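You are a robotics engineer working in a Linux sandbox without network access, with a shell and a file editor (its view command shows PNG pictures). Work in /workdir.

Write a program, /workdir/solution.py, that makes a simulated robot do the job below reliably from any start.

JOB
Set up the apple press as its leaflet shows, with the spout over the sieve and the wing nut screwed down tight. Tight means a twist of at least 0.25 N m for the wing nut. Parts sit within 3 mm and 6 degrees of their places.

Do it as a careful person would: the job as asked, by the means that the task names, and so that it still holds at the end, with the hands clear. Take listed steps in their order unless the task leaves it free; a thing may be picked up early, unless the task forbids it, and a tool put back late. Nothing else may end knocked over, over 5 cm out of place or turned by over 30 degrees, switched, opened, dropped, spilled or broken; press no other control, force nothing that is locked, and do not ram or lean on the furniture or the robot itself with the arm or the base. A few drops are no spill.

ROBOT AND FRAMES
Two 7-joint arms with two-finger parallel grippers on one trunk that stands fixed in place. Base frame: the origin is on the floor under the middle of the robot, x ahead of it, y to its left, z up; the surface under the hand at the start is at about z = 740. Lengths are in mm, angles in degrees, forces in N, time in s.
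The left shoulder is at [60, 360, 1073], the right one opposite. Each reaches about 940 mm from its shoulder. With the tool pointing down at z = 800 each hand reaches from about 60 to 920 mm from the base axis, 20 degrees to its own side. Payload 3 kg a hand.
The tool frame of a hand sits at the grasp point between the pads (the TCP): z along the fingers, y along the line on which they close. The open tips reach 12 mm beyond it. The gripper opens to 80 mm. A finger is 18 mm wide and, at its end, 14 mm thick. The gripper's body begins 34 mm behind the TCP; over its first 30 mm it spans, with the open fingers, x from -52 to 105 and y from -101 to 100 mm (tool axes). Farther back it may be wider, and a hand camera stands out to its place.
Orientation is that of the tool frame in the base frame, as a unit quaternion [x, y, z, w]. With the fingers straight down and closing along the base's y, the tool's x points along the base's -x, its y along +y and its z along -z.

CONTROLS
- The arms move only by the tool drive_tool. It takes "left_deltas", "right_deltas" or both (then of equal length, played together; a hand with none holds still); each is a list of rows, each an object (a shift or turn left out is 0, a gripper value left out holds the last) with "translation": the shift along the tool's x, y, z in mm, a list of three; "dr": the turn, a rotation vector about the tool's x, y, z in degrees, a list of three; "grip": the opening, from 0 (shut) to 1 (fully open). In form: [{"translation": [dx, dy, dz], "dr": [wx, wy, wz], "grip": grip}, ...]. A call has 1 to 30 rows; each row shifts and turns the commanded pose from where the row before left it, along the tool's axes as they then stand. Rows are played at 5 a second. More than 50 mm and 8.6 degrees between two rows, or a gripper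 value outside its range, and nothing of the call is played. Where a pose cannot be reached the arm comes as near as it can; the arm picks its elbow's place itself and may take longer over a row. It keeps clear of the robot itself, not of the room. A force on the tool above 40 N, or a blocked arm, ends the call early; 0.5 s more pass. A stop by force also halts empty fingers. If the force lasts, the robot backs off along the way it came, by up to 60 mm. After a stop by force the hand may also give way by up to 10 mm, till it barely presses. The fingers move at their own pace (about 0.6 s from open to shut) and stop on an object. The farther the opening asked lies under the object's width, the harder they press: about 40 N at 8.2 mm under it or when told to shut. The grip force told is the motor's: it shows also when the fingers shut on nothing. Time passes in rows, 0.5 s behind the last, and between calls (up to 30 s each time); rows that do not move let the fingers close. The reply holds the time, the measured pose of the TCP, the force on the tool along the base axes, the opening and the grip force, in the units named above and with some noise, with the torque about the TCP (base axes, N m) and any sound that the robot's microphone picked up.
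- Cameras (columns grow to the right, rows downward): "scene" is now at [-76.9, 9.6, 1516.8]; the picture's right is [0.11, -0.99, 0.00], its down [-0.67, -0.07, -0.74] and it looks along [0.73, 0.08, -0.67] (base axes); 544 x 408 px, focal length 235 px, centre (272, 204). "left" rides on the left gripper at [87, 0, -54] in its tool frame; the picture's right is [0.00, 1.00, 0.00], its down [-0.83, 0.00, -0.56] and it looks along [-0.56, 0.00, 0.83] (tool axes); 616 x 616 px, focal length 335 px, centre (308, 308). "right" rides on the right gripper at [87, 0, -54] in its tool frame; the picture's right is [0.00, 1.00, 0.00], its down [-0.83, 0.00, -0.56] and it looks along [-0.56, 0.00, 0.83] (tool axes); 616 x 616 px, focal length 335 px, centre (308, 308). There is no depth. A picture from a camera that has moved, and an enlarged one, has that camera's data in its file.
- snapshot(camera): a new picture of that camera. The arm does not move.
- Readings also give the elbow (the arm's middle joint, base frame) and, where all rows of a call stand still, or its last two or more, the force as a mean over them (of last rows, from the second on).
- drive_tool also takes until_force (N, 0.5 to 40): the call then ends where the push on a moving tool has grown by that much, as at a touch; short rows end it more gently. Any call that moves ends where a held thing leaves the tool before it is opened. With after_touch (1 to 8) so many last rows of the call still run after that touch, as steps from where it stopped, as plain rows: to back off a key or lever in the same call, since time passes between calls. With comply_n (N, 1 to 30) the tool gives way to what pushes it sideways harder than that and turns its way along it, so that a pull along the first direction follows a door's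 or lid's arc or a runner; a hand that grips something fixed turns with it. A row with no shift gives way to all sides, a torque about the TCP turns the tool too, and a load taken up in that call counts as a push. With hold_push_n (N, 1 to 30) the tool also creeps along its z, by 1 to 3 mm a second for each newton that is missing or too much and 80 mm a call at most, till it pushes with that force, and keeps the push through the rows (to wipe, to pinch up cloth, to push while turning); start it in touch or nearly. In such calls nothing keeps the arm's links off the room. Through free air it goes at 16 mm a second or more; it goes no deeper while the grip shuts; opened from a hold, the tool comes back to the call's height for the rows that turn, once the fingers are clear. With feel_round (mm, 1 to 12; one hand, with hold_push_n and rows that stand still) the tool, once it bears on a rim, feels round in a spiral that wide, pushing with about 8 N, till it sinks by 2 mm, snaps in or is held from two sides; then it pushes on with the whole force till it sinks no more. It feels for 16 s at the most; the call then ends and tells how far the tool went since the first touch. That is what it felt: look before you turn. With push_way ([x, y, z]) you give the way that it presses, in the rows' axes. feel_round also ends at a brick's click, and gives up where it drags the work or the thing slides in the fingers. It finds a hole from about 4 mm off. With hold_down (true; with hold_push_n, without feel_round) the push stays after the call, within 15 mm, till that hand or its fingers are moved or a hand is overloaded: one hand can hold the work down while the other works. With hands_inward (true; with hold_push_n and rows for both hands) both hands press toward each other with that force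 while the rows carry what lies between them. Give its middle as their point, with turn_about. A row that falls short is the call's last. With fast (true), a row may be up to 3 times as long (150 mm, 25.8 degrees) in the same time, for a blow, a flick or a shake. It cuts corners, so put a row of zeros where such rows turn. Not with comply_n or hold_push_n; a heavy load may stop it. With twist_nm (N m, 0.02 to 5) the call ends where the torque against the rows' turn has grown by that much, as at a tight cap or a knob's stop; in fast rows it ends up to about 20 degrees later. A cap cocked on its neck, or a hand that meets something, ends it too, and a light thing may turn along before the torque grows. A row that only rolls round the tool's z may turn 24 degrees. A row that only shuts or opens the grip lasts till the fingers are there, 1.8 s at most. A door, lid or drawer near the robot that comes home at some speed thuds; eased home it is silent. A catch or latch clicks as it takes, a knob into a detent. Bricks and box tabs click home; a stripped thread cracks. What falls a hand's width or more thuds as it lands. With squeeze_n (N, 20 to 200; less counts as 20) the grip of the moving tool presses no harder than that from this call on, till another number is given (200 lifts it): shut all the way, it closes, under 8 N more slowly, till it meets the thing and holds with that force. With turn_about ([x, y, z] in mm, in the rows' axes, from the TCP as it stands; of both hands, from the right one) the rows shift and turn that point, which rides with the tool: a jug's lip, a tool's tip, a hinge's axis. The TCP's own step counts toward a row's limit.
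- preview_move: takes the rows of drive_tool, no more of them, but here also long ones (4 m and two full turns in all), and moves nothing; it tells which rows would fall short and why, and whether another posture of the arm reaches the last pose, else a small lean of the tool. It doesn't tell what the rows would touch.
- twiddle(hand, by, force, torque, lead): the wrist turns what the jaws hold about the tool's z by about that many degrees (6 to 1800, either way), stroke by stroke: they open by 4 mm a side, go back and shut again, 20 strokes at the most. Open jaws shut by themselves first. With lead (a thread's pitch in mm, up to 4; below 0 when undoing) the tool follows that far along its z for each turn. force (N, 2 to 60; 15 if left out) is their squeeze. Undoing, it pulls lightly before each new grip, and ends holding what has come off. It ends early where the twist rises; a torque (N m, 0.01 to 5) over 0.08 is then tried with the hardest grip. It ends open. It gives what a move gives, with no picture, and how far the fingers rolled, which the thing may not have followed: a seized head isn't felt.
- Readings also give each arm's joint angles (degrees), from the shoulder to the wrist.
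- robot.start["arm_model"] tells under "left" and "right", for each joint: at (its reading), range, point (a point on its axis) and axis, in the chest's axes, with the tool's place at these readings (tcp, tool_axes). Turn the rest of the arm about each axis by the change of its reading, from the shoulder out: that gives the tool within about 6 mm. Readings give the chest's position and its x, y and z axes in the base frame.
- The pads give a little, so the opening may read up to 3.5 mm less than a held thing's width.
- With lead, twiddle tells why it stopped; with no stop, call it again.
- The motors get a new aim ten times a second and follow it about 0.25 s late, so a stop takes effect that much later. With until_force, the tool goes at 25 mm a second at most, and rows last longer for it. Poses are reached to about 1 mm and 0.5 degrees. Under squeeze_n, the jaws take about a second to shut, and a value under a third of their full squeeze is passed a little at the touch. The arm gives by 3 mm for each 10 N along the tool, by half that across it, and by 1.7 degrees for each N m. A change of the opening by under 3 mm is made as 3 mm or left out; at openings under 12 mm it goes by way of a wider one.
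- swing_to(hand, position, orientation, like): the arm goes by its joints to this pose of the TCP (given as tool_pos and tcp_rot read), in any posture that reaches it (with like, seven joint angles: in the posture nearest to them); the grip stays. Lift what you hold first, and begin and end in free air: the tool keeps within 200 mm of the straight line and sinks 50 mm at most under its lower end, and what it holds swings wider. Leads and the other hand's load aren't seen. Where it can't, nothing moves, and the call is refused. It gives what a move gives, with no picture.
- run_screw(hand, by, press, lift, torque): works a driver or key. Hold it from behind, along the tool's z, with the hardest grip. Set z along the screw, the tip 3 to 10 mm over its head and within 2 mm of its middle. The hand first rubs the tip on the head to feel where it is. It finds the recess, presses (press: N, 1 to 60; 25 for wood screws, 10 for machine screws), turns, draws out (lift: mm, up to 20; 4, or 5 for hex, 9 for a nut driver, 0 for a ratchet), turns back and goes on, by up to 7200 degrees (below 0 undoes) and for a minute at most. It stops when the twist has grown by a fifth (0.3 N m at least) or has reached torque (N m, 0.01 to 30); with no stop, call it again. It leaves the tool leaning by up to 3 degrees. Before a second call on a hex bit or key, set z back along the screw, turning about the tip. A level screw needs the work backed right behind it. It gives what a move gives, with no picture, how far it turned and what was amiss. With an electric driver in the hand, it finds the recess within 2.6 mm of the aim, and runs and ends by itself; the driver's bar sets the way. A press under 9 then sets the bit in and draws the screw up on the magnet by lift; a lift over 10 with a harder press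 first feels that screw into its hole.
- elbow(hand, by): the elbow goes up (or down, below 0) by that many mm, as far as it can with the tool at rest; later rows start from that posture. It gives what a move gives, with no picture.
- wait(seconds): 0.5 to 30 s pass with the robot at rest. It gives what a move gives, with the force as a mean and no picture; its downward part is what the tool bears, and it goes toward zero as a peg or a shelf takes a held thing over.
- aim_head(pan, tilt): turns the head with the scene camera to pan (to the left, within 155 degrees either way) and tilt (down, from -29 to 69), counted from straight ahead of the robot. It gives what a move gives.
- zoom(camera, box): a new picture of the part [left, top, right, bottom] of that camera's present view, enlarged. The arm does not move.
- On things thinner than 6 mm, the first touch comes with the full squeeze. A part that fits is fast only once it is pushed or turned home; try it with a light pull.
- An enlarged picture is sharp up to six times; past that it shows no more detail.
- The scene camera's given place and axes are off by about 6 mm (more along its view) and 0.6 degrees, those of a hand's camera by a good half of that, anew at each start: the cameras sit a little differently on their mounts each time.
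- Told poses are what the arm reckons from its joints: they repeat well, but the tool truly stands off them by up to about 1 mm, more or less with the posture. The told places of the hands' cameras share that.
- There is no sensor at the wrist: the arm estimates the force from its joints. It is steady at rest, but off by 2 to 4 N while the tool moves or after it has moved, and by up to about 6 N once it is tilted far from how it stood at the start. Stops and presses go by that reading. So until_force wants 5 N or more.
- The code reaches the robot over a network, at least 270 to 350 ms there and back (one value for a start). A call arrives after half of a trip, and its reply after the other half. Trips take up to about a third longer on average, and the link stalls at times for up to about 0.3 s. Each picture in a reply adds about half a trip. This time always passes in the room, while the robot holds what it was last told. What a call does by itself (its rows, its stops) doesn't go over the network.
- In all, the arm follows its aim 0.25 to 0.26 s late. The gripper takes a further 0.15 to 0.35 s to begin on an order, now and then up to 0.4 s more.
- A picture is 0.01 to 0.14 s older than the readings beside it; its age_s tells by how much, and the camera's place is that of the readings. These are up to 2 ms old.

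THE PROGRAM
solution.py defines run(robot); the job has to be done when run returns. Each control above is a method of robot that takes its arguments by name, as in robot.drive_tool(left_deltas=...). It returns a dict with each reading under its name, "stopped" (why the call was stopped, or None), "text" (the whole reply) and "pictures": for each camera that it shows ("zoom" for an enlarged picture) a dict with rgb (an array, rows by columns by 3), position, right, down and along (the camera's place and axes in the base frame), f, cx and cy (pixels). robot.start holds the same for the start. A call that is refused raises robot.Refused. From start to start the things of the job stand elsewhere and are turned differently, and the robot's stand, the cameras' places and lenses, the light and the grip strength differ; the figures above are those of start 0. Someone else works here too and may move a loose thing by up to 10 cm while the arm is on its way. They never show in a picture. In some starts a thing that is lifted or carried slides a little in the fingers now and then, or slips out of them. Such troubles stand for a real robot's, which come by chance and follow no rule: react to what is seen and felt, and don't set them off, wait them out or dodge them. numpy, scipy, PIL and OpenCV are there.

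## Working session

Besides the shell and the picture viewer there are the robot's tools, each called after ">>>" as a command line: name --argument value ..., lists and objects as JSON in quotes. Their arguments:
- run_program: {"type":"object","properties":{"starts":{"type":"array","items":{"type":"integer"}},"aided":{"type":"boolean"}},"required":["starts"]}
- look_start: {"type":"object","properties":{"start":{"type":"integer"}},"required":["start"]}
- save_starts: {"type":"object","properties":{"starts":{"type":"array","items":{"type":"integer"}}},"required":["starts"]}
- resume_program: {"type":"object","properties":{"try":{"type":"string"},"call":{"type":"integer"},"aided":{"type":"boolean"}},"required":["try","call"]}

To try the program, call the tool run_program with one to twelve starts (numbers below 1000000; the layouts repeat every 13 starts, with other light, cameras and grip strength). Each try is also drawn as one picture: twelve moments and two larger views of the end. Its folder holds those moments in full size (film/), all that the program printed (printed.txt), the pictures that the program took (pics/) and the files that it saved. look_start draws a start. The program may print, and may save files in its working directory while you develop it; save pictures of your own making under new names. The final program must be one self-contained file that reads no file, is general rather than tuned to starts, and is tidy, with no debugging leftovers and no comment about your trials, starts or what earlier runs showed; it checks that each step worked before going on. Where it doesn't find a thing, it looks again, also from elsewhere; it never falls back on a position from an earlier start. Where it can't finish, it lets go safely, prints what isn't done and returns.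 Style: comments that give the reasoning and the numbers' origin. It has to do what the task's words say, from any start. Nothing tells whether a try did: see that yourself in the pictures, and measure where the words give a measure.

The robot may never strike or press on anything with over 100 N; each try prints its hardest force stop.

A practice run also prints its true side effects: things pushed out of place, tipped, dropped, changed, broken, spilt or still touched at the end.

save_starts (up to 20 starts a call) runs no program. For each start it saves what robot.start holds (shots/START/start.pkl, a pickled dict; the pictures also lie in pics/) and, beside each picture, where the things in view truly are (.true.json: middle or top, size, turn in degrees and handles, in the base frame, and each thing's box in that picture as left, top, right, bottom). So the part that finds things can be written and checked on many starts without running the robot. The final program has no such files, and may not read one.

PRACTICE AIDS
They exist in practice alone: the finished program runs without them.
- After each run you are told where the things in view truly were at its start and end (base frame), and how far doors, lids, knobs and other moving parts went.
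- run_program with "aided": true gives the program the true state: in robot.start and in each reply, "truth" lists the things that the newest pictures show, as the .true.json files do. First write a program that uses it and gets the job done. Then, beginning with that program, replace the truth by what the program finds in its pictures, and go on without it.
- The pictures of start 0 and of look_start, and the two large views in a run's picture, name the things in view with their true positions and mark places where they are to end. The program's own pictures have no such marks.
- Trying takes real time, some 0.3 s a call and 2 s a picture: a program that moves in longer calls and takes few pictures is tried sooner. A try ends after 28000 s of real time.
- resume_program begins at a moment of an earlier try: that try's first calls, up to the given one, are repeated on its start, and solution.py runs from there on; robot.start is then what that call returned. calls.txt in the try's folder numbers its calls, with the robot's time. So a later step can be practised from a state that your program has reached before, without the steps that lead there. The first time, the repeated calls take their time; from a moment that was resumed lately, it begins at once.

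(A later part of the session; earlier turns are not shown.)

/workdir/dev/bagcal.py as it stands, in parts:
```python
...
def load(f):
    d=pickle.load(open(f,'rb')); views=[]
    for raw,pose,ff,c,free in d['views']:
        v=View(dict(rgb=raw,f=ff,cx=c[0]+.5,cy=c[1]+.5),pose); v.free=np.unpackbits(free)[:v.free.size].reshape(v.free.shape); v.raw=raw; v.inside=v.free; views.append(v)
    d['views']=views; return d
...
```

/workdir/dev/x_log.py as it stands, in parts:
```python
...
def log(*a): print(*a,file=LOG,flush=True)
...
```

>>> run_program --starts '[106,107,108,109,110,111,112,113,114,115,116,117]' --aided true

```text
start 106: the program ran to its end; ended at 1537 s after 611 calls; force stops 0; side effects: none; picture: runs/062_start106/film.png
truly, at the start (base frame, mm): press stand middle [594.0, 8.0, 873.0], turned -92.0 degrees; juice beaker middle [496.0, 167.0, 765.0], turned -99.0 degrees; juice sieve middle [536.0, 293.0, 753.0], turned -80.0 degrees; drip pan middle [678.0, 229.0, 751.0], turned -91.0 degrees; slatted cage middle [747.0, -192.0, 780.0], turned -64.0 degrees; apple pulp bag middle [674.0, 384.0, 776.0], turned -72.0 degrees; half-moon board middle [746.0, -500.0, 756.0], turned 62.0 degrees; apple pulp bag middle [823.0, 362.0, 776.0], turned -76.0 degrees; half-moon board middle [681.0, -344.0, 756.0], turned -164.0 degrees; pressing block middle [552.0, -148.0, 750.0], turned 180.0 degrees; pressing block middle [510.0, -394.0, 750.0], turned -27.0 degrees; pressing block middle [522.0, -237.0, 750.0], turned 51.0 degrees; pressing block middle [553.0, -316.0, 750.0], turned 6.0 degrees; pressure plate middle [556.0, -523.0, 750.0], turned 84.0 degrees; wing nut middle [513.0, 447.0, 755.0], turned 115.0 degrees
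truly, at the end (base frame, mm): press stand middle [594.0, 8.0, 873.0], turned -92.0 degrees; juice beaker middle [521.0, 10.0, 783.0], turned -145.0 degrees; juice sieve middle [520.0, 10.0, 803.0], turned -118.0 degrees; drip pan middle [613.0, 8.0, 831.0], turned -92.0 degrees; slatted cage middle [624.0, 7.0, 863.0], turned 124.0 degrees; apple pulp bag middle [597.0, 8.0, 859.0], turned 88.0 degrees; half-moon board middle [597.0, 8.0, 911.0], turned 88.0 degrees; apple pulp bag middle [652.0, 6.0, 859.0], turned -92.0 degrees; half-moon board middle [652.0, 7.0, 911.0], turned -91.0 degrees; pressing block middle [600.0, 8.0, 957.0], turned -91.0 degrees; pressing block middle [623.0, -14.0, 937.0], turned 178.0 degrees; pressing block middle [646.0, 7.0, 957.0], turned 89.0 degrees; pressing block middle [625.0, 31.0, 937.0], turned 178.0 degrees; pressure plate middle [623.0, 7.0, 977.0], turned 127.0 degrees; wing nut middle [624.0, 7.0, 1007.0], turned -58.0 degrees
Looking again: the fingers met something on their way to a sieve.
Looking again: a half-moon board slipped out of the fingers.
Looking again: a wing nut slipped out of the fingers.
The press is set up and the nut is tight.

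start 107: the program ran to its end; ended at 1850 s after 720 calls; force stops 0; side effects: none; picture: runs/062_start107/film.png
truly, at the start (base frame, mm): press stand middle [625.0, 120.0, 873.0], turned 90.0 degrees; juice beaker middle [536.0, 307.0, 765.0], turned 79.0 degrees; juice sieve middle [540.0, 445.0, 753.0], turned -80.0 degrees; drip pan middle [698.0, 354.0, 751.0], turned -97.0 degrees; slatted cage middle [783.0, -52.0, 780.0], turned -93.0 degrees; apple pulp bag middle [736.0, 544.0, 776.0], turned -94.0 degrees; half-moon board middle [659.0, -282.0, 756.0], turned 3.0 degrees; apple pulp bag middle [923.0, 422.0, 776.0], turned -98.0 degrees; half-moon board middle [836.0, 156.0, 756.0], turned 29.0 degrees; pressing block middle [685.0, -194.0, 750.0], turned 54.0 degrees; pressing block middle [674.0, -85.0, 750.0], turned -113.0 degrees; pressing block middle [853.0, -183.0, 750.0], turned -44.0 degrees; pressing block middle [758.0, -363.0, 750.0], turned 8.0 degrees; pressure plate middle [577.0, -182.0, 750.0], turned -132.0 degrees; wing nut middle [645.0, 561.0, 755.0], turned 150.0 degrees
truly, at the end (base frame, mm): press stand middle [625.0, 120.0, 873.0], turned 90.0 degrees; juice beaker middle [698.0, 120.0, 783.0], turned 108.0 degrees; juice sieve middle [697.0, 120.0, 803.0], turned -64.0 degrees; drip pan middle [607.0, 119.0, 831.0], turned 91.0 degrees; slatted cage middle [597.0, 120.0, 863.0], turned -17.0 degrees; apple pulp bag middle [623.0, 119.0, 859.0], turned -90.0 degrees; half-moon board middle [624.0, 119.0, 911.0], turned -89.0 degrees; apple pulp bag middle [568.0, 119.0, 859.0], turned 90.0 degrees; half-moon board middle [569.0, 119.0, 911.0], turned 90.0 degrees; pressing block middle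 [618.0, 119.0, 957.0], turned -90.0 degrees; pressing block middle [596.0, 143.0, 937.0], turned 0.0 degrees; pressing block middle [573.0, 119.0, 957.0], turned 91.0 degrees; pressure plate middle [596.0, 119.0, 977.0], turned -103.0 degrees; wing nut middle [595.0, 120.0, 1007.0], turned 102.0 degrees
Looking again: the fingers met something on their way to a pulp bag.
Looking again: the fingers met something on their way to a pulp bag.
Looking again: a pulp bag slipped out of the fingers.
Looking again: the fingers did not close on a half-moon board as they should.
The press is set up and the nut is tight.

start 108: the program ran to its end; ended at 1156 s after 468 calls; force stops 0; side effects: none; picture: runs/062_start108/film.png
truly, at the start (base frame, mm): press stand middle [655.0, 90.0, 873.0], turned -90.0 degrees; juice beaker middle [564.0, 260.0, 765.0], turned 38.0 degrees; juice sieve middle [564.0, 358.0, 753.0], turned 175.0 degrees; drip pan middle [723.0, 329.0, 751.0], turned -94.0 degrees; slatted cage middle [742.0, -98.0, 780.0], turned -96.0 degrees; apple pulp bag middle [682.0, 553.0, 776.0], turned -127.0 degrees; half-moon board middle [703.0, -240.0, 756.0], turned 134.0 degrees; apple pulp bag middle [895.0, 483.0, 776.0], turned -177.0 degrees; half-moon board middle [828.0, -296.0, 756.0], turned -77.0 degrees; pressing block middle [577.0, -48.0, 750.0], turned -8.0 degrees; pressing block middle [815.0, 39.0, 750.0], turned -83.0 degrees; pressing block middle [565.0, -158.0, 750.0], turned -51.0 degrees; pressing block middle [555.0, -340.0, 750.0], turned 125.0 degrees; pressure plate middle [707.0, -351.0, 750.0], turned -90.0 degrees; wing nut middle [563.0, 514.0, 755.0], turned -130.0 degrees; press leaflet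 middle [998.0, 53.0, 873.0], turned -81.0 degrees
truly, at the end (base frame, mm): press stand middle [655.0, 90.0, 873.0], turned -90.0 degrees; juice beaker middle [582.0, 90.0, 783.0], turned 54.0 degrees; juice sieve middle [583.0, 90.0, 803.0], turned 176.0 degrees; drip pan middle [673.0, 90.0, 831.0], turned -89.0 degrees; slatted cage middle [686.0, 90.0, 863.0], turned -72.0 degrees; apple pulp bag middle [657.0, 89.0, 859.0], turned 88.0 degrees; half-moon board middle [658.0, 89.0, 911.0], turned 90.0 degrees; half-moon board middle [713.0, 89.0, 911.0], turned -90.0 degrees; pressing block middle [709.0, 90.0, 957.0], turned 90.0 degrees; pressing block middle [662.0, 90.0, 957.0], turned -91.0 degrees; pressing block middle [686.0, 67.0, 937.0], turned 180.0 degrees; pressing block middle [686.0, 113.0, 937.0], turned 0.0 degrees; pressure plate middle [685.0, 89.0, 977.0], turned -46.0 degrees; wing nut middle [685.0, 90.0, 1007.0], turned -112.0 degrees
Looking again: the fingers did not meet a block.
The press is set up and the nut is tight.

start 109: the program ran to its end; ended at 2225 s after 823 calls; force stops 0; side effects: press nut on the floor; picture: runs/062_start109/film.png
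truly, at the start (base frame, mm): press stand middle [648.0, 49.0, 873.0], turned -105.0 degrees; juice beaker middle [560.0, 249.0, 765.0], turned -120.0 degrees; juice sieve middle [596.0, 529.0, 753.0], turned -169.0 degrees; drip pan middle [752.0, 266.0, 751.0], turned -90.0 degrees; slatted cage middle [879.0, -17.0, 780.0], turned 169.0 degrees; apple pulp bag middle [575.0, 361.0, 776.0], turned -117.0 degrees; half-moon board middle [903.0, -246.0, 756.0], turned -54.0 degrees; apple pulp bag middle [738.0, 452.0, 776.0], turned -29.0 degrees; half-moon board middle [751.0, -228.0, 756.0], turned 83.0 degrees; pressing block middle [652.0, -145.0, 750.0], turned -23.0 degrees; pressing block middle [624.0, -292.0, 750.0], turned 16.0 degrees; pressing block middle [543.0, -160.0, 750.0], turned 20.0 degrees; pressing block middle [833.0, -386.0, 750.0], turned -114.0 degrees; pressure plate middle [611.0, -405.0, 750.0], turned -39.0 degrees; wing nut middle [880.0, 436.0, 755.0], turned 64.0 degrees
truly, at the end (base frame, mm): press stand middle [648.0, 49.0, 873.0], turned -105.0 degrees; juice beaker middle [578.0, 68.0, 783.0], turned -120.0 degrees; juice sieve middle [578.0, 69.0, 803.0], turned 161.0 degrees; drip pan middle [666.0, 44.0, 831.0], turned -105.0 degrees; slatted cage middle [677.0, 40.0, 863.0], turned 111.0 degrees; half-moon board middle [650.0, 47.0, 911.0], turned 74.0 degrees; half-moon board middle [704.0, 32.0, 911.0], turned -105.0 degrees; pressing block middle [655.0, 47.0, 957.0], turned -105.0 degrees; pressing block middle [684.0, 63.0, 937.0], turned 165.0 degrees; pressing block middle [672.0, 19.0, 937.0], turned 165.0 degrees; pressing block middle [700.0, 34.0, 957.0], turned -105.0 degrees; pressure plate middle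 [677.0, 40.0, 977.0], turned -9.0 degrees; wing nut middle [507.0, 400.0, 15.0], turned -71.0 degrees
Looking again: a pulp bag slipped out of the fingers.
Looking again: a half-moon board slipped out of the fingers.
Looking again: a wing nut slipped out of the fingers.
Looking again: a wing nut was not found.
Looking again: a wing nut was not found.
Looking again: a wing nut was not found.
Looking again: a wing nut was not found.
Giving up: a wing nut was not found. Not done: placing a wing nut, tightening the nut.

start 110: the program ran to its end; ended at 1237 s after 426 calls; force stops 0; side effects: none; picture: runs/062_start110/film.png
truly, at the start (base frame, mm): press stand middle [595.0, 104.0, 873.0], turned -88.0 degrees; juice beaker middle [516.0, 264.0, 765.0], turned -101.0 degrees; juice sieve middle [827.0, 326.0, 753.0], turned 124.0 degrees; drip pan middle [666.0, 341.0, 751.0], turned -99.0 degrees; slatted cage middle [740.0, -86.0, 780.0], turned -166.0 degrees; apple pulp bag middle [717.0, 511.0, 776.0], turned 134.0 degrees; half-moon board middle [637.0, -245.0, 756.0], turned -95.0 degrees; apple pulp bag middle [958.0, 343.0, 776.0], turned 2.0 degrees; half-moon board middle [696.0, -429.0, 756.0], turned -147.0 degrees; pressing block middle [790.0, 81.0, 750.0], turned -24.0 degrees; pressing block middle [533.0, -253.0, 750.0], turned -166.0 degrees; pressing block middle [620.0, -111.0, 750.0], turned -69.0 degrees; pressing block middle [759.0, -255.0, 750.0], turned 169.0 degrees; pressure plate middle [513.0, -346.0, 750.0], turned 137.0 degrees; wing nut middle [526.0, 383.0, 755.0], turned -83.0 degrees; press leaflet middle [968.0, -23.0, 873.0], turned -88.0 degrees
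truly, at the end (base frame, mm): press stand middle [595.0, 104.0, 873.0], turned -88.0 degrees; juice beaker middle [522.0, 102.0, 783.0], turned -130.0 degrees; juice sieve middle [522.0, 103.0, 803.0], turned 111.0 degrees; drip pan middle [614.0, 105.0, 831.0], turned -89.0 degrees; slatted cage middle [626.0, 104.0, 863.0], turned -107.0 degrees; apple pulp bag middle [599.0, 105.0, 859.0], turned 89.0 degrees; half-moon board middle [637.0, -245.0, 756.0], turned -95.0 degrees; apple pulp bag middle [607.0, -24.0, 765.0], turned -170.0 degrees; half-moon board middle [696.0, -429.0, 756.0], turned -147.0 degrees; pressing block middle [803.0, 279.0, 750.0], turned -24.0 degrees; pressing block middle [533.0, -253.0, 750.0], turned -166.0 degrees; pressing block middle [620.0, -111.0, 750.0], turned -69.0 degrees; pressing block middle [759.0, -255.0, 750.0], turned 169.0 degrees; pressure plate middle [513.0, -346.0, 750.0], turned 137.0 degrees; wing nut middle [526.0, 383.0, 755.0], turned -83.0 degrees
Looking again: a pulp bag slipped out of the fingers.
Looking again: a pulp bag slipped out of the fingers.
Looking again: no hand can get at a pulp bag.
Looking again: no hand can get at a pulp bag.
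Looking again: no hand can get at a pulp bag.
Looking again: no hand can get at a pulp bag.
Giving up: no hand can get at a pulp bag. Not done: placing a pulp bag, placing a half-moon board, placing a half-moon board, placing a block, placing a block, placing a block, placing a block, placing a pressure plate, placing a wing nut, tightening the nut.

start 111: the program ran to its end; ended at 1434 s after 577 calls; force stops 0; side effects: none; picture: runs/062_start111/film.png
truly, at the start (base frame, mm): press stand middle [606.0, 54.0, 873.0], turned -91.0 degrees; juice beaker middle [515.0, 220.0, 765.0], turned -60.0 degrees; juice sieve middle [542.0, 338.0, 753.0], turned 28.0 degrees; drip pan middle [696.0, 268.0, 751.0], turned 164.0 degrees; slatted cage middle [757.0, -142.0, 780.0], turned -26.0 degrees; apple pulp bag middle [600.0, 532.0, 776.0], turned 110.0 degrees; half-moon board middle [596.0, -216.0, 756.0], turned 82.0 degrees; apple pulp bag middle [805.0, 498.0, 776.0], turned 78.0 degrees; half-moon board middle [735.0, -295.0, 756.0], turned -1.0 degrees; pressing block middle [823.0, 34.0, 750.0], turned 6.0 degrees; pressing block middle [507.0, -129.0, 750.0], turned 1.0 degrees; pressing block middle [510.0, -231.0, 750.0], turned 69.0 degrees; pressing block middle [612.0, -451.0, 750.0], turned 123.0 degrees; pressure plate middle [488.0, -348.0, 750.0], turned 0.0 degrees; wing nut middle [460.0, 396.0, 755.0], turned 96.0 degrees
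truly, at the end (base frame, mm): press stand middle [606.0, 54.0, 873.0], turned -91.0 degrees; juice beaker middle [533.0, 56.0, 783.0], turned -31.0 degrees; juice sieve middle [534.0, 55.0, 803.0], turned -94.0 degrees; drip pan middle [625.0, 54.0, 831.0], turned -91.0 degrees; slatted cage middle [634.0, 53.0, 863.0], turned -19.0 degrees; apple pulp bag middle [663.0, 53.0, 859.0], turned -91.0 degrees; half-moon board middle [608.0, 54.0, 911.0], turned 88.0 degrees; apple pulp bag middle [608.0, 54.0, 859.0], turned 89.0 degrees; half-moon board middle [663.0, 52.0, 911.0], turned -91.0 degrees; pressing block middle [613.0, 54.0, 957.0], turned -91.0 degrees; pressing block middle [635.0, 30.0, 937.0], turned 179.0 degrees; pressing block middle [637.0, 76.0, 937.0], turned 179.0 degrees; pressing block middle [659.0, 52.0, 957.0], turned 89.0 degrees; pressure plate middle [636.0, 53.0, 977.0], turned 104.0 degrees; wing nut middle [636.0, 53.0, 1007.0], turned 94.0 degrees
Looking again: the fingers did not close on a drip pan as they should.
Looking again: the fingers caught on something.
The press is set up and the nut is tight.

start 112: the program ran to its end; ended at 1349 s after 539 calls; force stops 1, the hardest at 65 N; side effects: none; picture: runs/062_start112/film.png
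truly, at the start (base frame, mm): press stand middle [619.0, 42.0, 873.0], turned -91.0 degrees; juice beaker middle [621.0, 210.0, 765.0], turned -100.0 degrees; juice sieve middle [530.0, 240.0, 753.0], turned 0.0 degrees; drip pan middle [837.0, 258.0, 751.0], turned 78.0 degrees; slatted cage middle [850.0, -63.0, 780.0], turned -73.0 degrees; apple pulp bag middle [674.0, 330.0, 776.0], turned -108.0 degrees; half-moon board middle [687.0, -252.0, 756.0], turned -94.0 degrees; apple pulp bag middle [871.0, 443.0, 776.0], turned 109.0 degrees; half-moon board middle [877.0, -290.0, 756.0], turned 126.0 degrees; pressing block middle [571.0, -106.0, 750.0], turned -90.0 degrees; pressing block middle [593.0, -480.0, 750.0], turned 63.0 degrees; pressing block middle [590.0, -366.0, 750.0], turned 81.0 degrees; pressing block middle [547.0, -223.0, 750.0], turned 78.0 degrees; pressure plate middle [733.0, -458.0, 750.0], turned -62.0 degrees; wing nut middle [581.0, 504.0, 755.0], turned -2.0 degrees
truly, at the end (base frame, mm): press stand middle [670.0, 79.0, 873.0], turned -91.0 degrees; juice beaker middle [597.0, 80.0, 783.0], turned -81.0 degrees; juice sieve middle [598.0, 80.0, 803.0], turned -31.0 degrees; drip pan middle [689.0, 78.0, 831.0], turned -90.0 degrees; slatted cage middle [702.0, 78.0, 863.0], turned -127.0 degrees; apple pulp bag middle [672.0, 79.0, 859.0], turned 90.0 degrees; half-moon board middle [673.0, 79.0, 911.0], turned 90.0 degrees; apple pulp bag middle [727.0, 79.0, 859.0], turned -90.0 degrees; half-moon board middle [728.0, 78.0, 911.0], turned -91.0 degrees; pressing block middle [724.0, 77.0, 957.0], turned -92.0 degrees; pressing block middle [700.0, 55.0, 937.0], turned 178.0 degrees; pressing block middle [678.0, 80.0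, 957.0], turned 88.0 degrees; pressing block middle [702.0, 101.0, 937.0], turned 179.0 degrees; pressure plate middle [700.0, 78.0, 977.0], turned -19.0 degrees; wing nut middle [700.0, 79.0, 1007.0], turned 88.0 degrees
Looking again: the left hand was stopped on its way: stopped in row 10 (left hand): the force on the tool passed its limit at 65 N (the readings are from after the stop); the commanded pose is now the measured one.
Looking again: the fingers met something on their way to a drip pan.
The press is set up and the nut is tight.

start 113: the program ran to its end; ended at 1062 s after 423 calls; force stops 0; side effects: none; picture: runs/062_start113/film.png
truly, at the start (base frame, mm): press stand middle [594.0, 63.0, 873.0], turned -96.0 degrees; juice beaker middle [555.0, 370.0, 765.0], turned -180.0 degrees; juice sieve middle [481.0, 217.0, 753.0], turned 142.0 degrees; drip pan middle [694.0, 269.0, 751.0], turned -91.0 degrees; slatted cage middle [755.0, -123.0, 780.0], turned 84.0 degrees; apple pulp bag middle [638.0, 501.0, 776.0], turned 148.0 degrees; half-moon board middle [639.0, -340.0, 756.0], turned -87.0 degrees; apple pulp bag middle [769.0, 431.0, 776.0], turned 112.0 degrees; half-moon board middle [842.0, -261.0, 756.0], turned 34.0 degrees; pressing block middle [613.0, -239.0, 750.0], turned 153.0 degrees; pressing block middle [720.0, -459.0, 750.0], turned -155.0 degrees; pressing block middle [635.0, -110.0, 750.0], turned -84.0 degrees; pressing block middle [527.0, -148.0, 750.0], turned 156.0 degrees; pressure plate middle [553.0, -343.0, 750.0], turned -93.0 degrees; wing nut middle [530.0, 495.0, 755.0], turned -84.0 degrees
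truly, at the end (base frame, mm): press stand middle [594.0, 63.0, 873.0], turned -96.0 degrees; juice beaker middle [522.0, 70.0, 783.0], turned 174.0 degrees; juice sieve middle [522.0, 70.0, 803.0], turned 76.0 degrees; drip pan middle [614.0, 61.0, 831.0], turned -96.0 degrees; slatted cage middle [624.0, 58.0, 863.0], turned -60.0 degrees; apple pulp bag middle [597.0, 62.0, 859.0], turned 84.0 degrees; half-moon board middle [597.0, 61.0, 911.0], turned 84.0 degrees; apple pulp bag middle [651.0, 56.0, 859.0], turned -96.0 degrees; half-moon board middle [652.0, 57.0, 911.0], turned -96.0 degrees; pressing block middle [628.0, 81.0, 937.0], turned -6.0 degrees; pressing block middle [648.0, 57.0, 957.0], turned -96.0 degrees; pressing block middle [602.0, 61.0, 957.0], turned -96.0 degrees; pressing block middle [623.0, 36.0, 937.0], turned -6.0 degrees; pressure plate middle [624.0, 59.0, 977.0], turned -54.0 degrees; wing nut middle [624.0, 60.0, 1007.0], turned -113.0 degrees
The press is set up and the nut is tight.

start 114: the program ran to its end; ended at 1867 s after 740 calls; force stops 0; side effects: none; picture: runs/062_start114/film.png
truly, at the start (base frame, mm): press stand middle [577.0, 53.0, 873.0], turned -86.0 degrees; juice beaker middle [505.0, 498.0, 765.0], turned 88.0 degrees; juice sieve middle [542.0, 291.0, 753.0], turned -93.0 degrees; drip pan middle [785.0, 258.0, 751.0], turned -94.0 degrees; slatted cage middle [791.0, -159.0, 780.0], turned 42.0 degrees; apple pulp bag middle [619.0, 197.0, 776.0], turned -177.0 degrees; half-moon board middle [671.0, -472.0, 756.0], turned -176.0 degrees; apple pulp bag middle [754.0, 432.0, 776.0], turned 110.0 degrees; half-moon board middle [775.0, -357.0, 756.0], turned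 101.0 degrees; pressing block middle [493.0, -146.0, 750.0], turned -85.0 degrees; pressing block middle [454.0, -254.0, 750.0], turned -81.0 degrees; pressing block middle [587.0, -175.0, 750.0], turned 134.0 degrees; pressing block middle [609.0, -285.0, 750.0], turned 115.0 degrees; pressure plate middle [511.0, -379.0, 750.0], turned 161.0 degrees; wing nut middle [583.0, 456.0, 755.0], turned 90.0 degrees
truly, at the end (base frame, mm): press stand middle [577.0, 53.0, 873.0], turned -86.0 degrees; juice beaker middle [504.0, 48.0, 783.0], turned -43.0 degrees; juice sieve middle [504.0, 47.0, 803.0], turned -75.0 degrees; drip pan middle [595.0, 55.0, 831.0], turned -86.0 degrees; slatted cage middle [607.0, 54.0, 863.0], turned -158.0 degrees; apple pulp bag middle [634.0, 59.0, 859.0], turned -84.0 degrees; half-moon board middle [634.0, 56.0, 911.0], turned -86.0 degrees; apple pulp bag middle [579.0, 53.0, 859.0], turned 94.0 degrees; half-moon board middle [580.0, 53.0, 911.0], turned 94.0 degrees; pressing block middle [605.0, 78.0, 937.0], turned 3.0 degrees; pressing block middle [629.0, 55.0, 957.0], turned -87.0 degrees; pressing block middle [609.0, 33.0, 937.0], turned 3.0 degrees; pressing block middle [584.0, 54.0, 957.0], turned 93.0 degrees; pressure plate middle [606.0, 54.0, 977.0], turned -136.0 degrees; wing nut middle [607.0, 55.0, 1007.0], turned -91.0 degrees
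Looking again: a drip pan slipped out of the fingers.
Looking again: a drip pan slipped out of the fingers.
Looking again: a cage slipped out of the fingers.
Looking again: a pulp bag is wedged askew between the fingers, and would spring aside.
The press is set up and the nut is tight.

start 115: the program ran to its end; ended at 1671 s after 663 calls; force stops 0; side effects: none; picture: runs/062_start115/film.png
truly, at the start (base frame, mm): press stand middle [666.0, 89.0, 873.0], turned -90.0 degrees; juice beaker middle [525.0, 244.0, 765.0], turned 20.0 degrees; juice sieve middle [523.0, 375.0, 753.0], turned 129.0 degrees; drip pan middle [698.0, 300.0, 751.0], turned -82.0 degrees; slatted cage middle [706.0, -125.0, 780.0], turned -15.0 degrees; apple pulp bag middle [644.0, 474.0, 776.0], turned -91.0 degrees; half-moon board middle [647.0, -288.0, 756.0], turned -83.0 degrees; apple pulp bag middle [861.0, 468.0, 776.0], turned 163.0 degrees; half-moon board middle [730.0, -343.0, 756.0], turned 86.0 degrees; pressing block middle [513.0, -66.0, 750.0], turned -106.0 degrees; pressing block middle [503.0, -192.0, 750.0], turned -168.0 degrees; pressing block middle [460.0, -282.0, 750.0], turned 85.0 degrees; pressing block middle [578.0, -383.0, 750.0], turned -10.0 degrees; pressure plate middle [545.0, -278.0, 750.0], turned -151.0 degrees; wing nut middle [505.0, 486.0, 755.0], turned -101.0 degrees
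truly, at the end (base frame, mm): press stand middle [666.0, 89.0, 873.0], turned -90.0 degrees; juice beaker middle [593.0, 90.0, 783.0], turned -10.0 degrees; juice sieve middle [592.0, 90.0, 803.0], turned 100.0 degrees; drip pan middle [684.0, 89.0, 831.0], turned -90.0 degrees; slatted cage middle [697.0, 89.0, 863.0], turned -36.0 degrees; apple pulp bag middle [669.0, 89.0, 859.0], turned 90.0 degrees; half-moon board middle [668.0, 90.0, 911.0], turned 90.0 degrees; apple pulp bag middle [722.0, 89.0, 859.0], turned -90.0 degrees; half-moon board middle [723.0, 89.0, 911.0], turned -90.0 degrees; pressing block middle [695.0, 66.0, 937.0], turned 180.0 degrees; pressing block middle [719.0, 89.0, 957.0], turned -90.0 degrees; pressing block middle [674.0, 90.0, 957.0], turned 89.0 degrees; pressing block middle [696.0, 111.0, 937.0], turned 180.0 degrees; pressure plate middle [695.0, 90.0, 977.0], turned -136.0 degrees; wing nut middle [696.0, 89.0, 1007.0], turned -59.0 degrees
Looking again: the fingers did not close on a sieve as they should.
Looking again: a pulp bag slipped out of the fingers.
Looking again: a wing nut slipped out of the fingers.
The press is set up and the nut is tight.

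start 116: the program ran to its end; ended at 1269 s after 498 calls; force stops 0; side effects: none; picture: runs/062_start116/film.png
truly, at the start (base frame, mm): press stand middle [641.0, -30.0, 873.0], turned 94.0 degrees; juice beaker middle [517.0, 218.0, 765.0], turned 31.0 degrees; juice sieve middle [756.0, 347.0, 753.0], turned -83.0 degrees; drip pan middle [798.0, 210.0, 751.0], turned 91.0 degrees; slatted cage middle [756.0, -214.0, 780.0], turned -4.0 degrees; apple pulp bag middle [632.0, 215.0, 776.0], turned 75.0 degrees; half-moon board middle [662.0, -442.0, 756.0], turned -162.0 degrees; apple pulp bag middle [817.0, 465.0, 776.0], turned -146.0 degrees; half-moon board middle [867.0, -362.0, 756.0], turned 79.0 degrees; pressing block middle [639.0, -236.0, 750.0], turned 99.0 degrees; pressing block middle [468.0, -21.0, 750.0], turned 103.0 degrees; pressing block middle [517.0, -188.0, 750.0], turned 111.0 degrees; pressing block middle [580.0, -289.0, 750.0], turned -80.0 degrees; pressure plate middle [460.0, -478.0, 750.0], turned -121.0 degrees; wing nut middle [620.0, 411.0, 755.0], turned -160.0 degrees
truly, at the end (base frame, mm): press stand middle [640.0, -30.0, 873.0], turned 94.0 degrees; juice beaker middle [714.0, -24.0, 783.0], turned 110.0 degrees; juice sieve middle [715.0, -24.0, 803.0], turned 131.0 degrees; drip pan middle [622.0, -32.0, 831.0], turned 94.0 degrees; slatted cage middle [611.0, -32.0, 863.0], turned 40.0 degrees; apple pulp bag middle [584.0, -33.0, 859.0], turned 94.0 degrees; half-moon board middle [638.0, -30.0, 911.0], turned -85.0 degrees; apple pulp bag middle [637.0, -30.0, 859.0], turned -86.0 degrees; half-moon board middle [583.0, -35.0, 911.0], turned 94.0 degrees; pressing block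 middle [634.0, -31.0, 957.0], turned 94.0 degrees; pressing block middle [587.0, -33.0, 957.0], turned 94.0 degrees; pressing block middle [608.0, -9.0, 937.0], turned -176.0 degrees; pressing block middle [612.0, -55.0, 937.0], turned -175.0 degrees; pressure plate middle [611.0, -33.0, 977.0], turned -41.0 degrees; wing nut middle [611.0, -32.0, 1007.0], turned -105.0 degrees
Looking again: a block slipped out of the fingers.
The press is set up and the nut is tight.

start 117: the program ran to its end; ended at 2605 s after 975 calls; force stops 0; side effects: none; picture: runs/062_start117/film.png
truly, at the start (base frame, mm): press stand middle [657.0, 26.0, 873.0], turned -89.0 degrees; juice beaker middle [592.0, 168.0, 765.0], turned -175.0 degrees; juice sieve middle [576.0, 280.0, 753.0], turned -87.0 degrees; drip pan middle [747.0, 256.0, 751.0], turned 79.0 degrees; slatted cage middle [761.0, -158.0, 780.0], turned -16.0 degrees; apple pulp bag middle [638.0, 512.0, 776.0], turned -144.0 degrees; half-moon board middle [703.0, -326.0, 756.0], turned -89.0 degrees; apple pulp bag middle [833.0, 456.0, 776.0], turned -78.0 degrees; half-moon board middle [901.0, -286.0, 756.0], turned 115.0 degrees; pressing block middle [506.0, -29.0, 750.0], turned 89.0 degrees; pressing block middle [853.0, -28.0, 750.0], turned -32.0 degrees; pressing block middle [581.0, -236.0, 750.0], turned -11.0 degrees; pressing block middle [921.0, -165.0, 750.0], turned 107.0 degrees; pressure plate middle [615.0, -358.0, 750.0], turned 101.0 degrees; wing nut middle [520.0, 455.0, 755.0], turned 87.0 degrees
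truly, at the end (base frame, mm): press stand middle [657.0, 26.0, 873.0], turned -89.0 degrees; juice beaker middle [584.0, 25.0, 783.0], turned 156.0 degrees; juice sieve middle [584.0, 26.0, 803.0], turned -70.0 degrees; drip pan middle [676.0, 26.0, 831.0], turned -89.0 degrees; slatted cage middle [688.0, 27.0, 863.0], turned 55.0 degrees; apple pulp bag middle [660.0, 26.0, 859.0], turned 92.0 degrees; half-moon board middle [659.0, 26.0, 911.0], turned 91.0 degrees; apple pulp bag middle [714.0, 29.0, 859.0], turned -89.0 degrees; half-moon board middle [714.0, 28.0, 911.0], turned -89.0 degrees; pressing block middle [687.0, 49.0, 937.0], turned 2.0 degrees; pressing block middle [711.0, 27.0, 957.0], turned 91.0 degrees; pressing block middle [688.0, 4.0, 937.0], turned 2.0 degrees; pressing block middle [665.0, 26.0, 957.0], turned 92.0 degrees; pressure plate middle [687.0, 26.0, 977.0], turned 128.0 degrees; wing nut middle [687.0, 27.0, 1007.0], turned -45.0 degrees
Looking again: a cage slipped out of the fingers.
Looking again: a pulp bag slipped out of the fingers.
Looking again: a pulp bag slipped out of the fingers.
Looking again: a pulp bag slipped out of the fingers.
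Looking again: a half-moon board slipped out of the fingers.
Looking again: a pressure plate slipped out of the fingers.
Looking again: a wing nut slipped out of the fingers.
The press is set up and the nut is tight.
```

```bash
cd /workdir; f(){ awk -v a=$2 -v b=$3 '$1+0==$1 && $1>=a {p=1} $1+0==$1 && $1>b {p=0} p' runs/$1/log.txt | grep -v "^     err" | cut -c1-190 | sed 's/ M=\[[^]]*\]//; s/ q=\[[^]]*\]//'; }; grep -n -E "TROUBLE|== take" runs/062_start112/log.txt | head -8 | cut -c1-170; n=$(grep -B3 -m1 TROUBLE runs/062_start112/log.txt | grep -oE "^ *[0-9]+ t=" | tail -1 | grep -oE "[0-9]+"); f 062_start112 $((n-6)) $((n+2)); python3 - <<'E'
import glob,pickle
last=None
for f in sorted(glob.glob('/workdir/runs/062_start112/fits/*_truth.pkl')):
    s=[(t['centre'],t['yaw']) for t in pickle.load(open(f,'rb')) if 'stand' in t['name']]
    if s and s!=last: print(f[-14:-10],s); last=s
E
echo; echo 109; n=$(grep -B3 "TROUBLE.*nut slipped" runs/062_start109/log.txt | grep -oE "^ *[0-9]+ t=" | tail -1 | grep -oE "[0-9]+"); f 062_start109 $((n-8)) $((n+1)); grep "== take wing\|== drag wing" runs/062_start109/log.txt
```

```text
74:== take beaker left g3 cost=0.1 from [621.55 210.67 739.96] yaw 120 to [547.13  44.13 758.23] yaw 134 cpu=14
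76:TROUBLE take the left hand was stopped on its way: stopped in row 10 (left hand): the force on the tool passed its limit at 65 N (the readings are from after the stop)
166:== take beaker left g2 cost=0.1 from [621.48 210.64 740.13] yaw 115 to [598.55  80.35 758.01] yaw 134 cpu=23
202:== take sieve right g2 cost=0.0 from [530.92 240.04 740.01] yaw -90 to [596.98  80.4  789.53] yaw -121 cpu=26
239:== take drip pan left g52 cost=2.0 from [826.12 261.36 740.05] yaw -134 to [734.56 574.55 740.  ] yaw 30 cpu=30
247:TROUBLE take the fingers met something on their way to a drip pan
334:== take drip pan left g44 cost=1.8 from [825.94 261.3  740.12] yaw -12 to [734.56 574.55 740.  ] yaw 30 cpu=50
360:== take drip pan left g39 cost=2.1 from [734.41 574.46 740.06] yaw 30 to [701.35  79.35 820.01] yaw 179 cpu=55
  40 t=91 drive l n=12  p=[618.2, 150.4, 1069.6] F=[-1.7, 2.3, -1.4] o=80.0 g=0.0 q7=-62.0  
  41 t=92 wait r n=0 {'seconds': 0.5} p=[431.2, -490.1, 1110.8] F=[-2.4, -0.6, 1.4] o=80.0 g=0.0 q7=-20.8  
  42 zoom left [154, 197, 463, 506]
  43 t=96 drive l n=10  p=[622.7, 44.9, 1070.8] F=[-1.7, 1.2, -0.8] o=80.0 g=0.1 q7=-86.2  
  44 t=97 wait r n=0 {'seconds': 0.5} p=[431.1, -490.2, 1110.8] F=[-2.2, -2.4, 1.8] o=80.0 g=0.1 q7=-20.8  
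  45 zoom left [167, 153, 448, 434]
calib [ 0.6   4.28  0.95  0.35 -0.25 -0.23] [649.9   41.75 740.23] -1.3247467026752306 0.872657040643764
     fit bag share=0.41 d=[ 0.45  0.4   0.    0.    0.   -1.69] at=[648.6  785.95 740.  ] yaw=-179.0 tilt=0.0
!! clutter 9162 0
STATE 45
== take beaker left g3 cost=0.1 from [621.55 210.67 739.96] yaw 120 to [547.13  44.13 758.23] yaw 134 cpu=14
  46 t=110 drive l n=14  p=[694.6, 137.3, 968.0] F=[-2.0, 1.1, 1.7] o=66.0 g=0.0 q7=-54.6 STOP stopped in row 10 (left hand): the force on the to
TROUBLE take the left hand was stopped on its way: stopped in row 10 (left hand): the force on the tool passed its limit at 65 N (the readings are from after the stop); the commanded pose is
STATE 46
== recover
== search beaker
  47 t=112 drive l n=8  p=[605.6, 301.5, 1037.2] F=[-0.8, 0.7, -1.6] o=66.0 g=0.1 q7=-66.4  
  48 snapshot left 
0004 [([619.0, 42.0, 873.0], -91.0)]
0048 [([670.0, 79.0, 873.0], -91.0)]

109
 660 zoom left [227, 231, 381, 385]
!! confirm wing nut (array([652.1 , 478.95, 755.12]), 16, array([-0.28, -0.96, -0.  ])) truth ([652.0, 480.0, 755.0], 90)
STATE 660
== take wing nut left g21 cost=0.6 from [651.99 458.95 755.22] yaw -0 to [677.37  40.35 997.12] yaw -30 cpu=136
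 661 t=1660 drive l n=23  p=[623.0, 486.4, 856.3] F=[2.9, -3.2, 1.6] o=37.0 g=0.0 q7=-43.3  
 662 snapshot left 
     fit nut share=0.82 d=[ 0.38 -0.16  0.01  0.   -0.    0.2 ] at=[652.37 458.79 755.23] yaw=-0.2 tilt=90.3
 663 t=1664 drive l n=3 {'until_force': 7.0} p=[623.7, 486.1, 771.2] F=[0.1, -2.6, 2.2] o=37.0 g=0.0 q7=-46.3  
 664 t=1666 drive l n=1 {'until_force': 7.0} p=[623.7, 487.1, 767.0] F=[1.9, -2.3, 1.6] o=37.0 g=0.1 q7=-46.6  
 665 t=1667 drive l n=1  p=[623.5, 487.0, 766.6] F=[2.0, -2.1, 1.9] o=27.0 g=32.1 q7=-46.2  
 666 snapshot left 
     fit nut share=0.41 d=[ 0.12 -0.43  0.01 -0.09 -0.03  0.42] at=[651.94 458.23 755.37] yaw=-0.7 tilt=90.3
     fit nut share=0.57 d=[ 0.5   0.29 -0.   -0.01  0.32 -0.07] at=[650.38 459.51 755.32] yaw=-0.2 tilt=90.2
 667 t=1670 drive l n=1 {'until_force': 14.0} p=[623.0, 486.4, 796.8] F=[3.6, -1.3, 0.6] o=27.0 g=31.9 q7=-44.9  
 668 t=1675 drive l n=30  p=[639.6, 181.3, 1057.4] F=[0.9, -1.7, 2.4] o=0.0 g=24.3 q7=10.9 STOP stopped in row 23 (left hand): the held thing left
TROUBLE advance a wing nut slipped out of the fingers
STATE 668
== recover
== search wing nut
 669 t=1678 drive l n=12  p=[653.2, 265.1, 1033.5] F=[3.9, -1.3, 3.1] o=0.0 g=24.8 q7=-70.6  ['sound heard: thud, thud']
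== take wing nut left g24 cost=2.1 from [862.58 444.41 754.98] yaw -116 to [648. 460. 755.] yaw 0 cpu=130
== take wing nut left g21 cost=0.6 from [651.99 458.95 755.22] yaw -0 to [677.37  40.35 997.12] yaw -30 cpu=136
```

```bash
cd /workdir; grep -E "TROUBLE|== take|== drag|confirm|trued" runs/062_start110/log.txt | cut -c1-200; ls runs/062_start110/*.pkl | xargs -n1 basename | tr '\n' ' '; cat dev/dry.py | head -40
```

```text
== take beaker right g2 cost=0.1 from [515.48 263.73 739.93] yaw -105 to [521.45 102.23 758.05] yaw -133 cpu=14
== take sieve left g1 cost=0.1 from [827.13 324.57 740.  ] yaw 150 to [521.98 101.74 789.75] yaw 136 cpu=17
== drag block left g678 cost=21.1 from [789.28  80.03 740.03] yaw 156 to [794.5  129.75 740.03] yaw 156 cpu=25
== drag block left g692 cost=2.3 from [796.52 129.18 740.03] yaw 156 to [802.79 279.05 740.03] yaw 156 cpu=35
== take drip pan left g34 cost=2.8 from [677.25 338.53 739.87] yaw 171 to [624.74 104.41 820.05] yaw -179 cpu=39
== take cage left g2 cost=1.5 from [739.34 -86.6  740.05] yaw 140 to [624.74 104.41 823.35] yaw -161 cpu=42
== take pulp bag left g20 cost=0.8 from [736.4  528.51 740.01] yaw 134 to [624.74 104.41 848.35] yaw 91 cpu=44
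TROUBLE take a pulp bag slipped out of the fingers
!! confirm pulp bag (array([722.34, 505.42, 776.  ]), 0, array([ 0., -0.,  1.])) truth ([722.0, 506.0, 776.0], 0)
== take pulp bag left g5 cost=0.9 from [741.87 523.29 740.  ] yaw 132 to [624.74 104.41 848.35] yaw 91 cpu=56
!! trued {'cage70': '[-0.5 -0.1 -0.3] -0.5 0.19', 'pulp bag71': '[ 0.4  0.3 -0.1] -0.2 0.17'} checks 0
== take pulp bag left g8 cost=1.2 from [959.01 314.63 739.96] yaw 2 to [624.74 104.41 848.35] yaw -89 cpu=59
TROUBLE advance a pulp bag slipped out of the fingers
!! confirm pulp bag (array([606.23, -23.77, 765.87]), 90, array([-0.15, -0.99,  0.01])) truth ([607.0, -24.0, 765.0], 90)
TROUBLE advance no hand can get at a pulp bag
TROUBLE advance no hand can get at a pulp bag
TROUBLE advance no hand can get at a pulp bag
TROUBLE advance no hand can get at a pulp bag
TROUBLE advance no hand can get at a pulp bag
conf_159.pkl conf_256.pkl find_146.pkl find_241.pkl state_114.pkl state_130.pkl state_137.pkl state_191.pkl state_208.pkl state_221.pkl state_232.pkl state_292.pkl state_325.pkl state_358.pkl state_391.pkl state_424.pkl state_45.pkl state_62.pkl state_79.pkl state_86.pkl state_93.pkl # dry.py run:state ...   plays the planner on from a saved state, until one more step is built
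__name__='x'; exec(open('/workdir/dev/kin.py').read())
ALLK={k.name:k for k in (STAND,)+PARTS}
def dry_state(path):
    st=pickle.load(open(path,'rb')); robot=Mock(st['start']); job=Dry(robot); robot.job=job; job.out=[]
    job.things=[Thing(ALLK[n],T) for n,T in st['things']]; job.built=[job.things[k] for k in st['built']]
    job.stand=job.things[0]; job.top,job.clutter=st['top'],st['clutter']
    for a in job.arms: a.stand=job.stand.pose; a.drive([a.home])
    return job
for arg in sys.argv[1:]:
    r,n=arg.split(':'); job=dry_state(glob.glob(f'/workdir/runs/{r}*/state_{n}.pkl')[0]); k=len(job.built); t=time.time(); res='many'
    for _ in range(6):
        try: job.advance()
        except Trouble as e:
            job.out.append(str(e)[:20])
            if len(job.out)>2 and job.out[-1]==job.out[-2] or any(a.held for a in job.arms): res='FAIL '+str(e); break
        if len(job.built)>k: res='ok'; break
    print(arg,res,f'{time.time()-t:.0f}s',*job.out,flush=True)
```

```bash
cd /workdir; python3 - <<'E'
import glob,pickle
from PIL import Image
def pics(run,calls):
    C=[int(l.split()[0]) for l in open(f'runs/{run}/log.txt') if ' snapshot ' in l or ' zoom ' in l]
    pf=sorted((p for p in glob.glob(f'runs/{run}/pics/*.png') if '/000_' not in p),key=lambda p:int(p.split('/')[-1].split('_')[0]))
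    return [Image.open(pf[min(range(len(C)),key=lambda i:abs(C[i]-c))]).convert('RGB').rotate(180).resize((480,480)) for c in calls]
ims=pics('062_start110',[236,241,256])
W=Image.new('RGB',(1440,480))
for j,im in enumerate(ims): W.paste(im,(480*j,0))
W.save('/tmp/a.png')
E
cat dev/kin.py | head -70
```

```text
# kinematic dry run of the planner: kin.py first last [random]
exec(open('/workdir/dev/common.py').read())
clutter=lambda *a:JOB[0].clutter
JOB=[None]
class Mock:
    class Refused(Exception): pass
    def __init__(s,start): s.start=start; s.job=None; s.rows=0
    def arm(s,k): return [a for a in s.job.arms if a.side+'_deltas' in k][0]
    def drive_tool(s,**k):
        a=s.arm(k); T=a.pose; q7=a.reading('joint angles')[6]; o=a.opening; P=[]
        for r in k[a.side+'_deltas']:
            T=T@shift(*r.get('translation',(0,0,0)))@turn(np.array(r.get('dr',(0,0,0)),float)); P.append(T); o=r['grip']*80 if 'grip' in r else o; s.rows+=1
        if o==0 and s.job.move: o=s.job.move.grasp.width
        q,st=a.chain.postures(np.array(P)); q[:,6]=np.unwrap(np.r_[q7,q[:,6]],period=360)[1:]
        stop='touch' if s.job.move and not s.job.move.grasp.width and 'until_force' in k and len(P)==1 else None
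        return {a.side+'_tool_pos':T[:3,3],a.side+'_tcp_rot':Rotation.from_matrix(T[:3,:3]).as_quat(),a.side+'_opening':o,a.side+'_joint angles':q[-1],'stopped':stop}
Arm.raise_elbow=Arm.regain_posture=lambda s:None
def locate(kind,T,*a,**k): return T,1.0
class Dry(Job):
    def look(s,arm): return None
    def measure_grip(s,*a): return True
    def measured(s,thing,views): return thing.pose if not s.checks or s.checks<4 or thing.kind is not BAG else thing.pose
    def look_around(s,*a): return s.arms[0],[]
    def true_up(s): s.checks=0
    def search(s,thing):
        if lean_of(thing.kind,thing.pose)>1:
            m=thing.middle; T=righted(thing.kind,toppled(thing.kind,thing.pose)); s.out.append(f'->{lean_of(thing.kind,T):.0f}')
            if lean_of(thing.kind,T)<4: T=flat_pose(0,0,0,yaw_of(T@inv(thing.kind.rest)))@thing.kind.rest
            thing.pose=s.landings(thing.kind,T,[m[:2]])[0]
        return s.arms[0]
    def inspect(s): pass
    def overview(s): return []
    def still_there(s,*a): return True
    def screw(s): s.tight=True
    def plan(s,step):
        t=time.time(); m,final=super().plan(step); t=time.time()-t
        if len(s.out)>14: raise KeyboardInterrupt
        if any(v>7 for v in s.mishaps.values()): s.out.append('noroute%d'%sum(v>7 for v in s.mishaps.values()))
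        if m and (not final or m.cost>4): s.out.append(f"{'' if final else 'aside-' if m.grasp.width else 'drag-'}{m.thing.kind.name.split()[-1]}@{len(s.built)}:{m.arm.side[0]}{m.cost:.1f}/{m.grasp.cost:.1f}"+(f"({t:.0f}s)" if t>6 else ''))
        return m,final
def make(n,random=False):
    f=SURVEYS[n%13]; truth,log,start=pickle.load(open(f,'rb')); robot=Mock(start); job=Dry(robot); robot.job=JOB[0]=job; job.out=[]
    job.top,job.clutter=pickle.load(open(f[:-4]+'_clutter.pkl','rb'))
    tp=true_poses(truth); job.things=[Thing(KINDS[k],T) for k,T in sorted(tp,key=lambda e:e[0]!='stand')]; job.stand=job.things[0]
    job.layout=int(f.split('start')[1].split('/')[0])%13
    for a in job.arms: a.stand=job.stand.pose; a.drive([a.home])
    if random:
        rng=np.random.default_rng(n); inside=ndimage.distance_transform_edt(np.pad(job.top,1))[1:-1,1:-1]*CELL
        for t in job.things[1:]*2:
            tree=cKDTree(job.room(t).points[:,:2]); c=t.middle; old=t.pose
            for _ in range(60):
                t.pose=shift(*c[:2]+rng.uniform(-130,130,2))@turn(rng.uniform(0,360)*EZ)@shift(*-c[:2])@old; p=t.points[::7,:2]
                ij=np.clip(((p-(AREA[0][0],AREA[1][0]))/CELL).astype(int),0,np.array(inside.shape)-1)
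                far=780 if t.kind in(BEAKER,SIEVE,PLATE) else 900
                if tree.query(p)[0].min()>28 and inside[tuple(ij.T)].min()>15 and min(norm((t.middle-a.shoulder)[:2]) for a in job.arms)<far and t.middle[0]>490: break
            else: t.pose=old
    return job
if __name__=='__main__':
    import builtins
    for n in range(int(sys.argv[1]),int(sys.argv[2])):
        job=make(n,len(sys.argv)>3); t=time.time(); msgs=Counter(); print=lambda s:msgs.update([f"{len(job.built)}{s[14:]}"])
        try: job.assemble(); res='ok'
        except (Trouble,KeyboardInterrupt) as e:
            res='FAIL '+' '.join(f"{t.middle[:2].round()} d{min(norm((t.middle-a.shoulder)[:2]) for a in job.arms):.0f} r{wrap(yaw_of(t.pose)-heading(t.middle-min(job.arms,key=lambda a:norm(t.middle-a.shoulder)).shoulder)):.0f}" for t in job.loose() if t.kind is STEPS[len(job.built)].kind)
        builtins.print(n,f'L{job.layout}',res,f"{time.time()-t:.0f}s rows {job.link.robot.rows}",*job.out[:9],dict(msgs) or '',flush=True)
```

View /tmp/a.png

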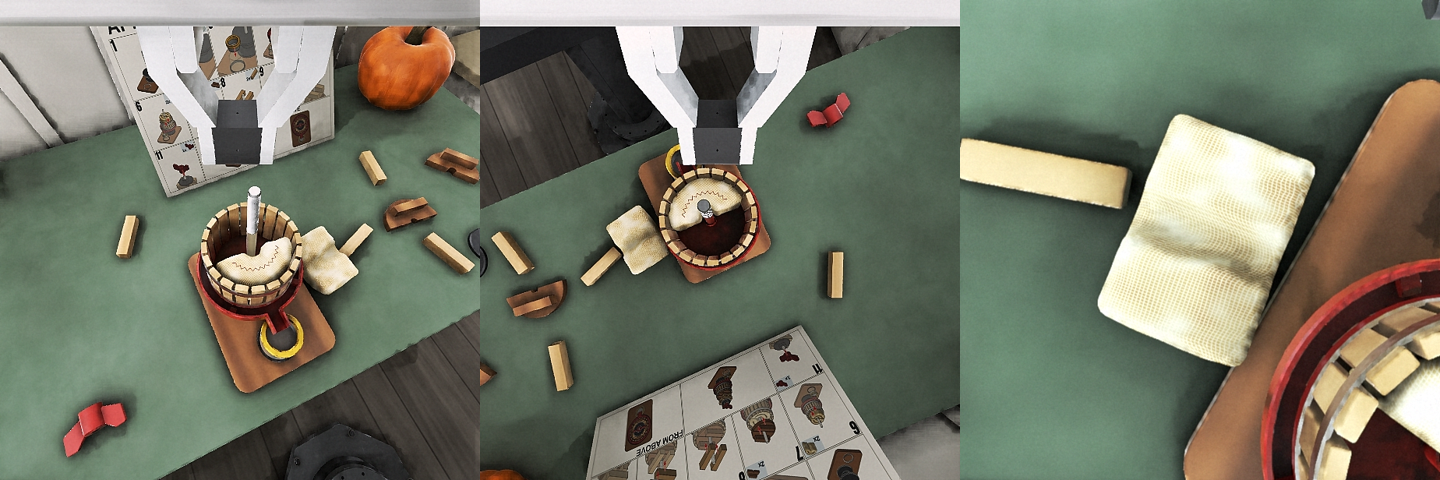

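```bash
cd /workdir; ls dev/*.py | xargs -n1 basename | tr '\n' ' '; echo; grep -l "toppled" dev/*.py; for r in 057 058 060 062; do echo $r $(cat runs/${r}_*/printed.txt | grep -c "slipped out"); done; sed -n 1,60p dev/fall.py 2>/dev/null
```

```text
bagcal.py build.py common.py crop.py dims_fing.py dims_parts.py dims_stand.py dims_stand2.py dry.py edges.py endcheck.py endchk.py fit0.py kin.py kinfall.py lg.py lib0.py mont.py off.py p.py pv.py showfind.py slides.py t.py t_bag.py t_bagstat.py t_bagstat2.py t_blk.py t_blk2.py t_clutter.py t_det.py t_end.py t_end2.py t_find.py t_grip.py t_loc.py t_plan.py t_sag.py t_scr.py t_st.py t_still.py t_tru.py t_twist.py t_wide.py t_zig.py trace.py why.py x_drop.py x_log.py x_nut.py x_one.py x_run.py x_survey.py x_t.py 
dev/kin.py
dev/kinfall.py
dev/why.py
057 9
058 7
060 16
062 21
```

```bash
cd /workdir; cat dev/kinfall.py; echo ----; cat dev/why.py
```

```text
# kinfall.py count kinds...
__name__='x'; exec(open('/workdir/dev/kin.py').read())
for name in sys.argv[2:]:
    kind=KINDS[name]; k=[s.kind for s in STEPS].index(kind); tally=Counter()
    for n in range(int(sys.argv[1])):
        job=make(n); rng=np.random.default_rng(n+100*k)
        for s in STEPS[:k]:
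            t=[t for t in job.loose() if t.kind is s.kind][0]; t.pose=job.stand.pose@s.place; job.built.append(t)
        thing=[t for t in job.loose() if t.kind is kind][0]; tree=cKDTree(job.room(thing).points[:,:2]); a,b=thing.middle,job.stand.middle; room=job.room()
        for _ in range(300):
            R=np.eye(4); R[:3,:3]=Rotation.random(random_state=rng).as_matrix(); T=righted(kind,toppled(kind,toppled(kind,R)))
            if lean_of(kind,T)<22: continue
            spot=(a+(b-a)*rng.uniform(0,.7))[:2]+rng.normal(0,50,2)
            thing.pose=job.landings(kind,T,[spot])[rng.integers(12)]
            if tree.query(thing.points[::5,:2])[0].min()>12 and room.inside_edge(thing.points[::9]).min()>0: break
        else: print(name,n,'none'); continue
        job.plan_fetch=lambda:None
        first=f"{lean_of(kind,thing.pose):.0f} y{thing.pose[2,1]:.1f} d{min(norm((thing.middle-a.shoulder)[:2]) for a in job.arms):.0f}"; res='many'; t=time.time()
        for _ in range(7):
            try: job.advance()
            except Trouble as e: res='FAIL '+str(e); break
            if thing in job.built: res='ok'; break
        tally[res]+=1; print(name,n,first,res,f'{time.time()-t:.0f}s',*[o for o in job.out if 'trueup' not in o],flush=True)
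----
# why.py kind: for each steady attitude, the grasps that are free of the thing and the table (no arm)
exec(open('/workdir/dev/common.py').read())
for name in sys.argv[1:]:
    kind=KINDS[name]; rng=np.random.default_rng(0); A={}
    for _ in range(80):
        R=np.eye(4); R[:3,:3]=Rotation.random(random_state=rng).as_matrix(); T=righted(kind,toppled(kind,toppled(kind,R)))
        key=(round(lean_of(kind,T)/8)*8,)+(() if kind.period<90 else tuple((np.abs(T[2,:3])*(1,np.sign(T[2,1]),np.sign(T[2,2]))*2).round()/2+0.))
        A.setdefault(key,[T,0])[1]+=1
    for key,(T,n) in sorted(A.items()):
        if n<3: continue
        P=Planner.landings(kind,T,[(600,0)])[0]; room=Room(apply(P,kind.shape.skin)); ok=[]
        for i,g in enumerate(ALL_GRASPS[kind.name]):
            X=P@g.pose
            if X[2,2]<-0.49 and room.air_on_way(X,g,90): ok.append(f"{g.width:g}{'s' if g.back else ''}@{apply(g.pose,(0,0,3)).round().astype(int).tolist()}:{np.degrees(np.arccos(-X[2,2]))*np.sign(X[2,0]):.0f}".replace(' ',''))
        print(name,key[0],T[2,:3],n,len(ok),*ok[::1+len(ok)//9])
```

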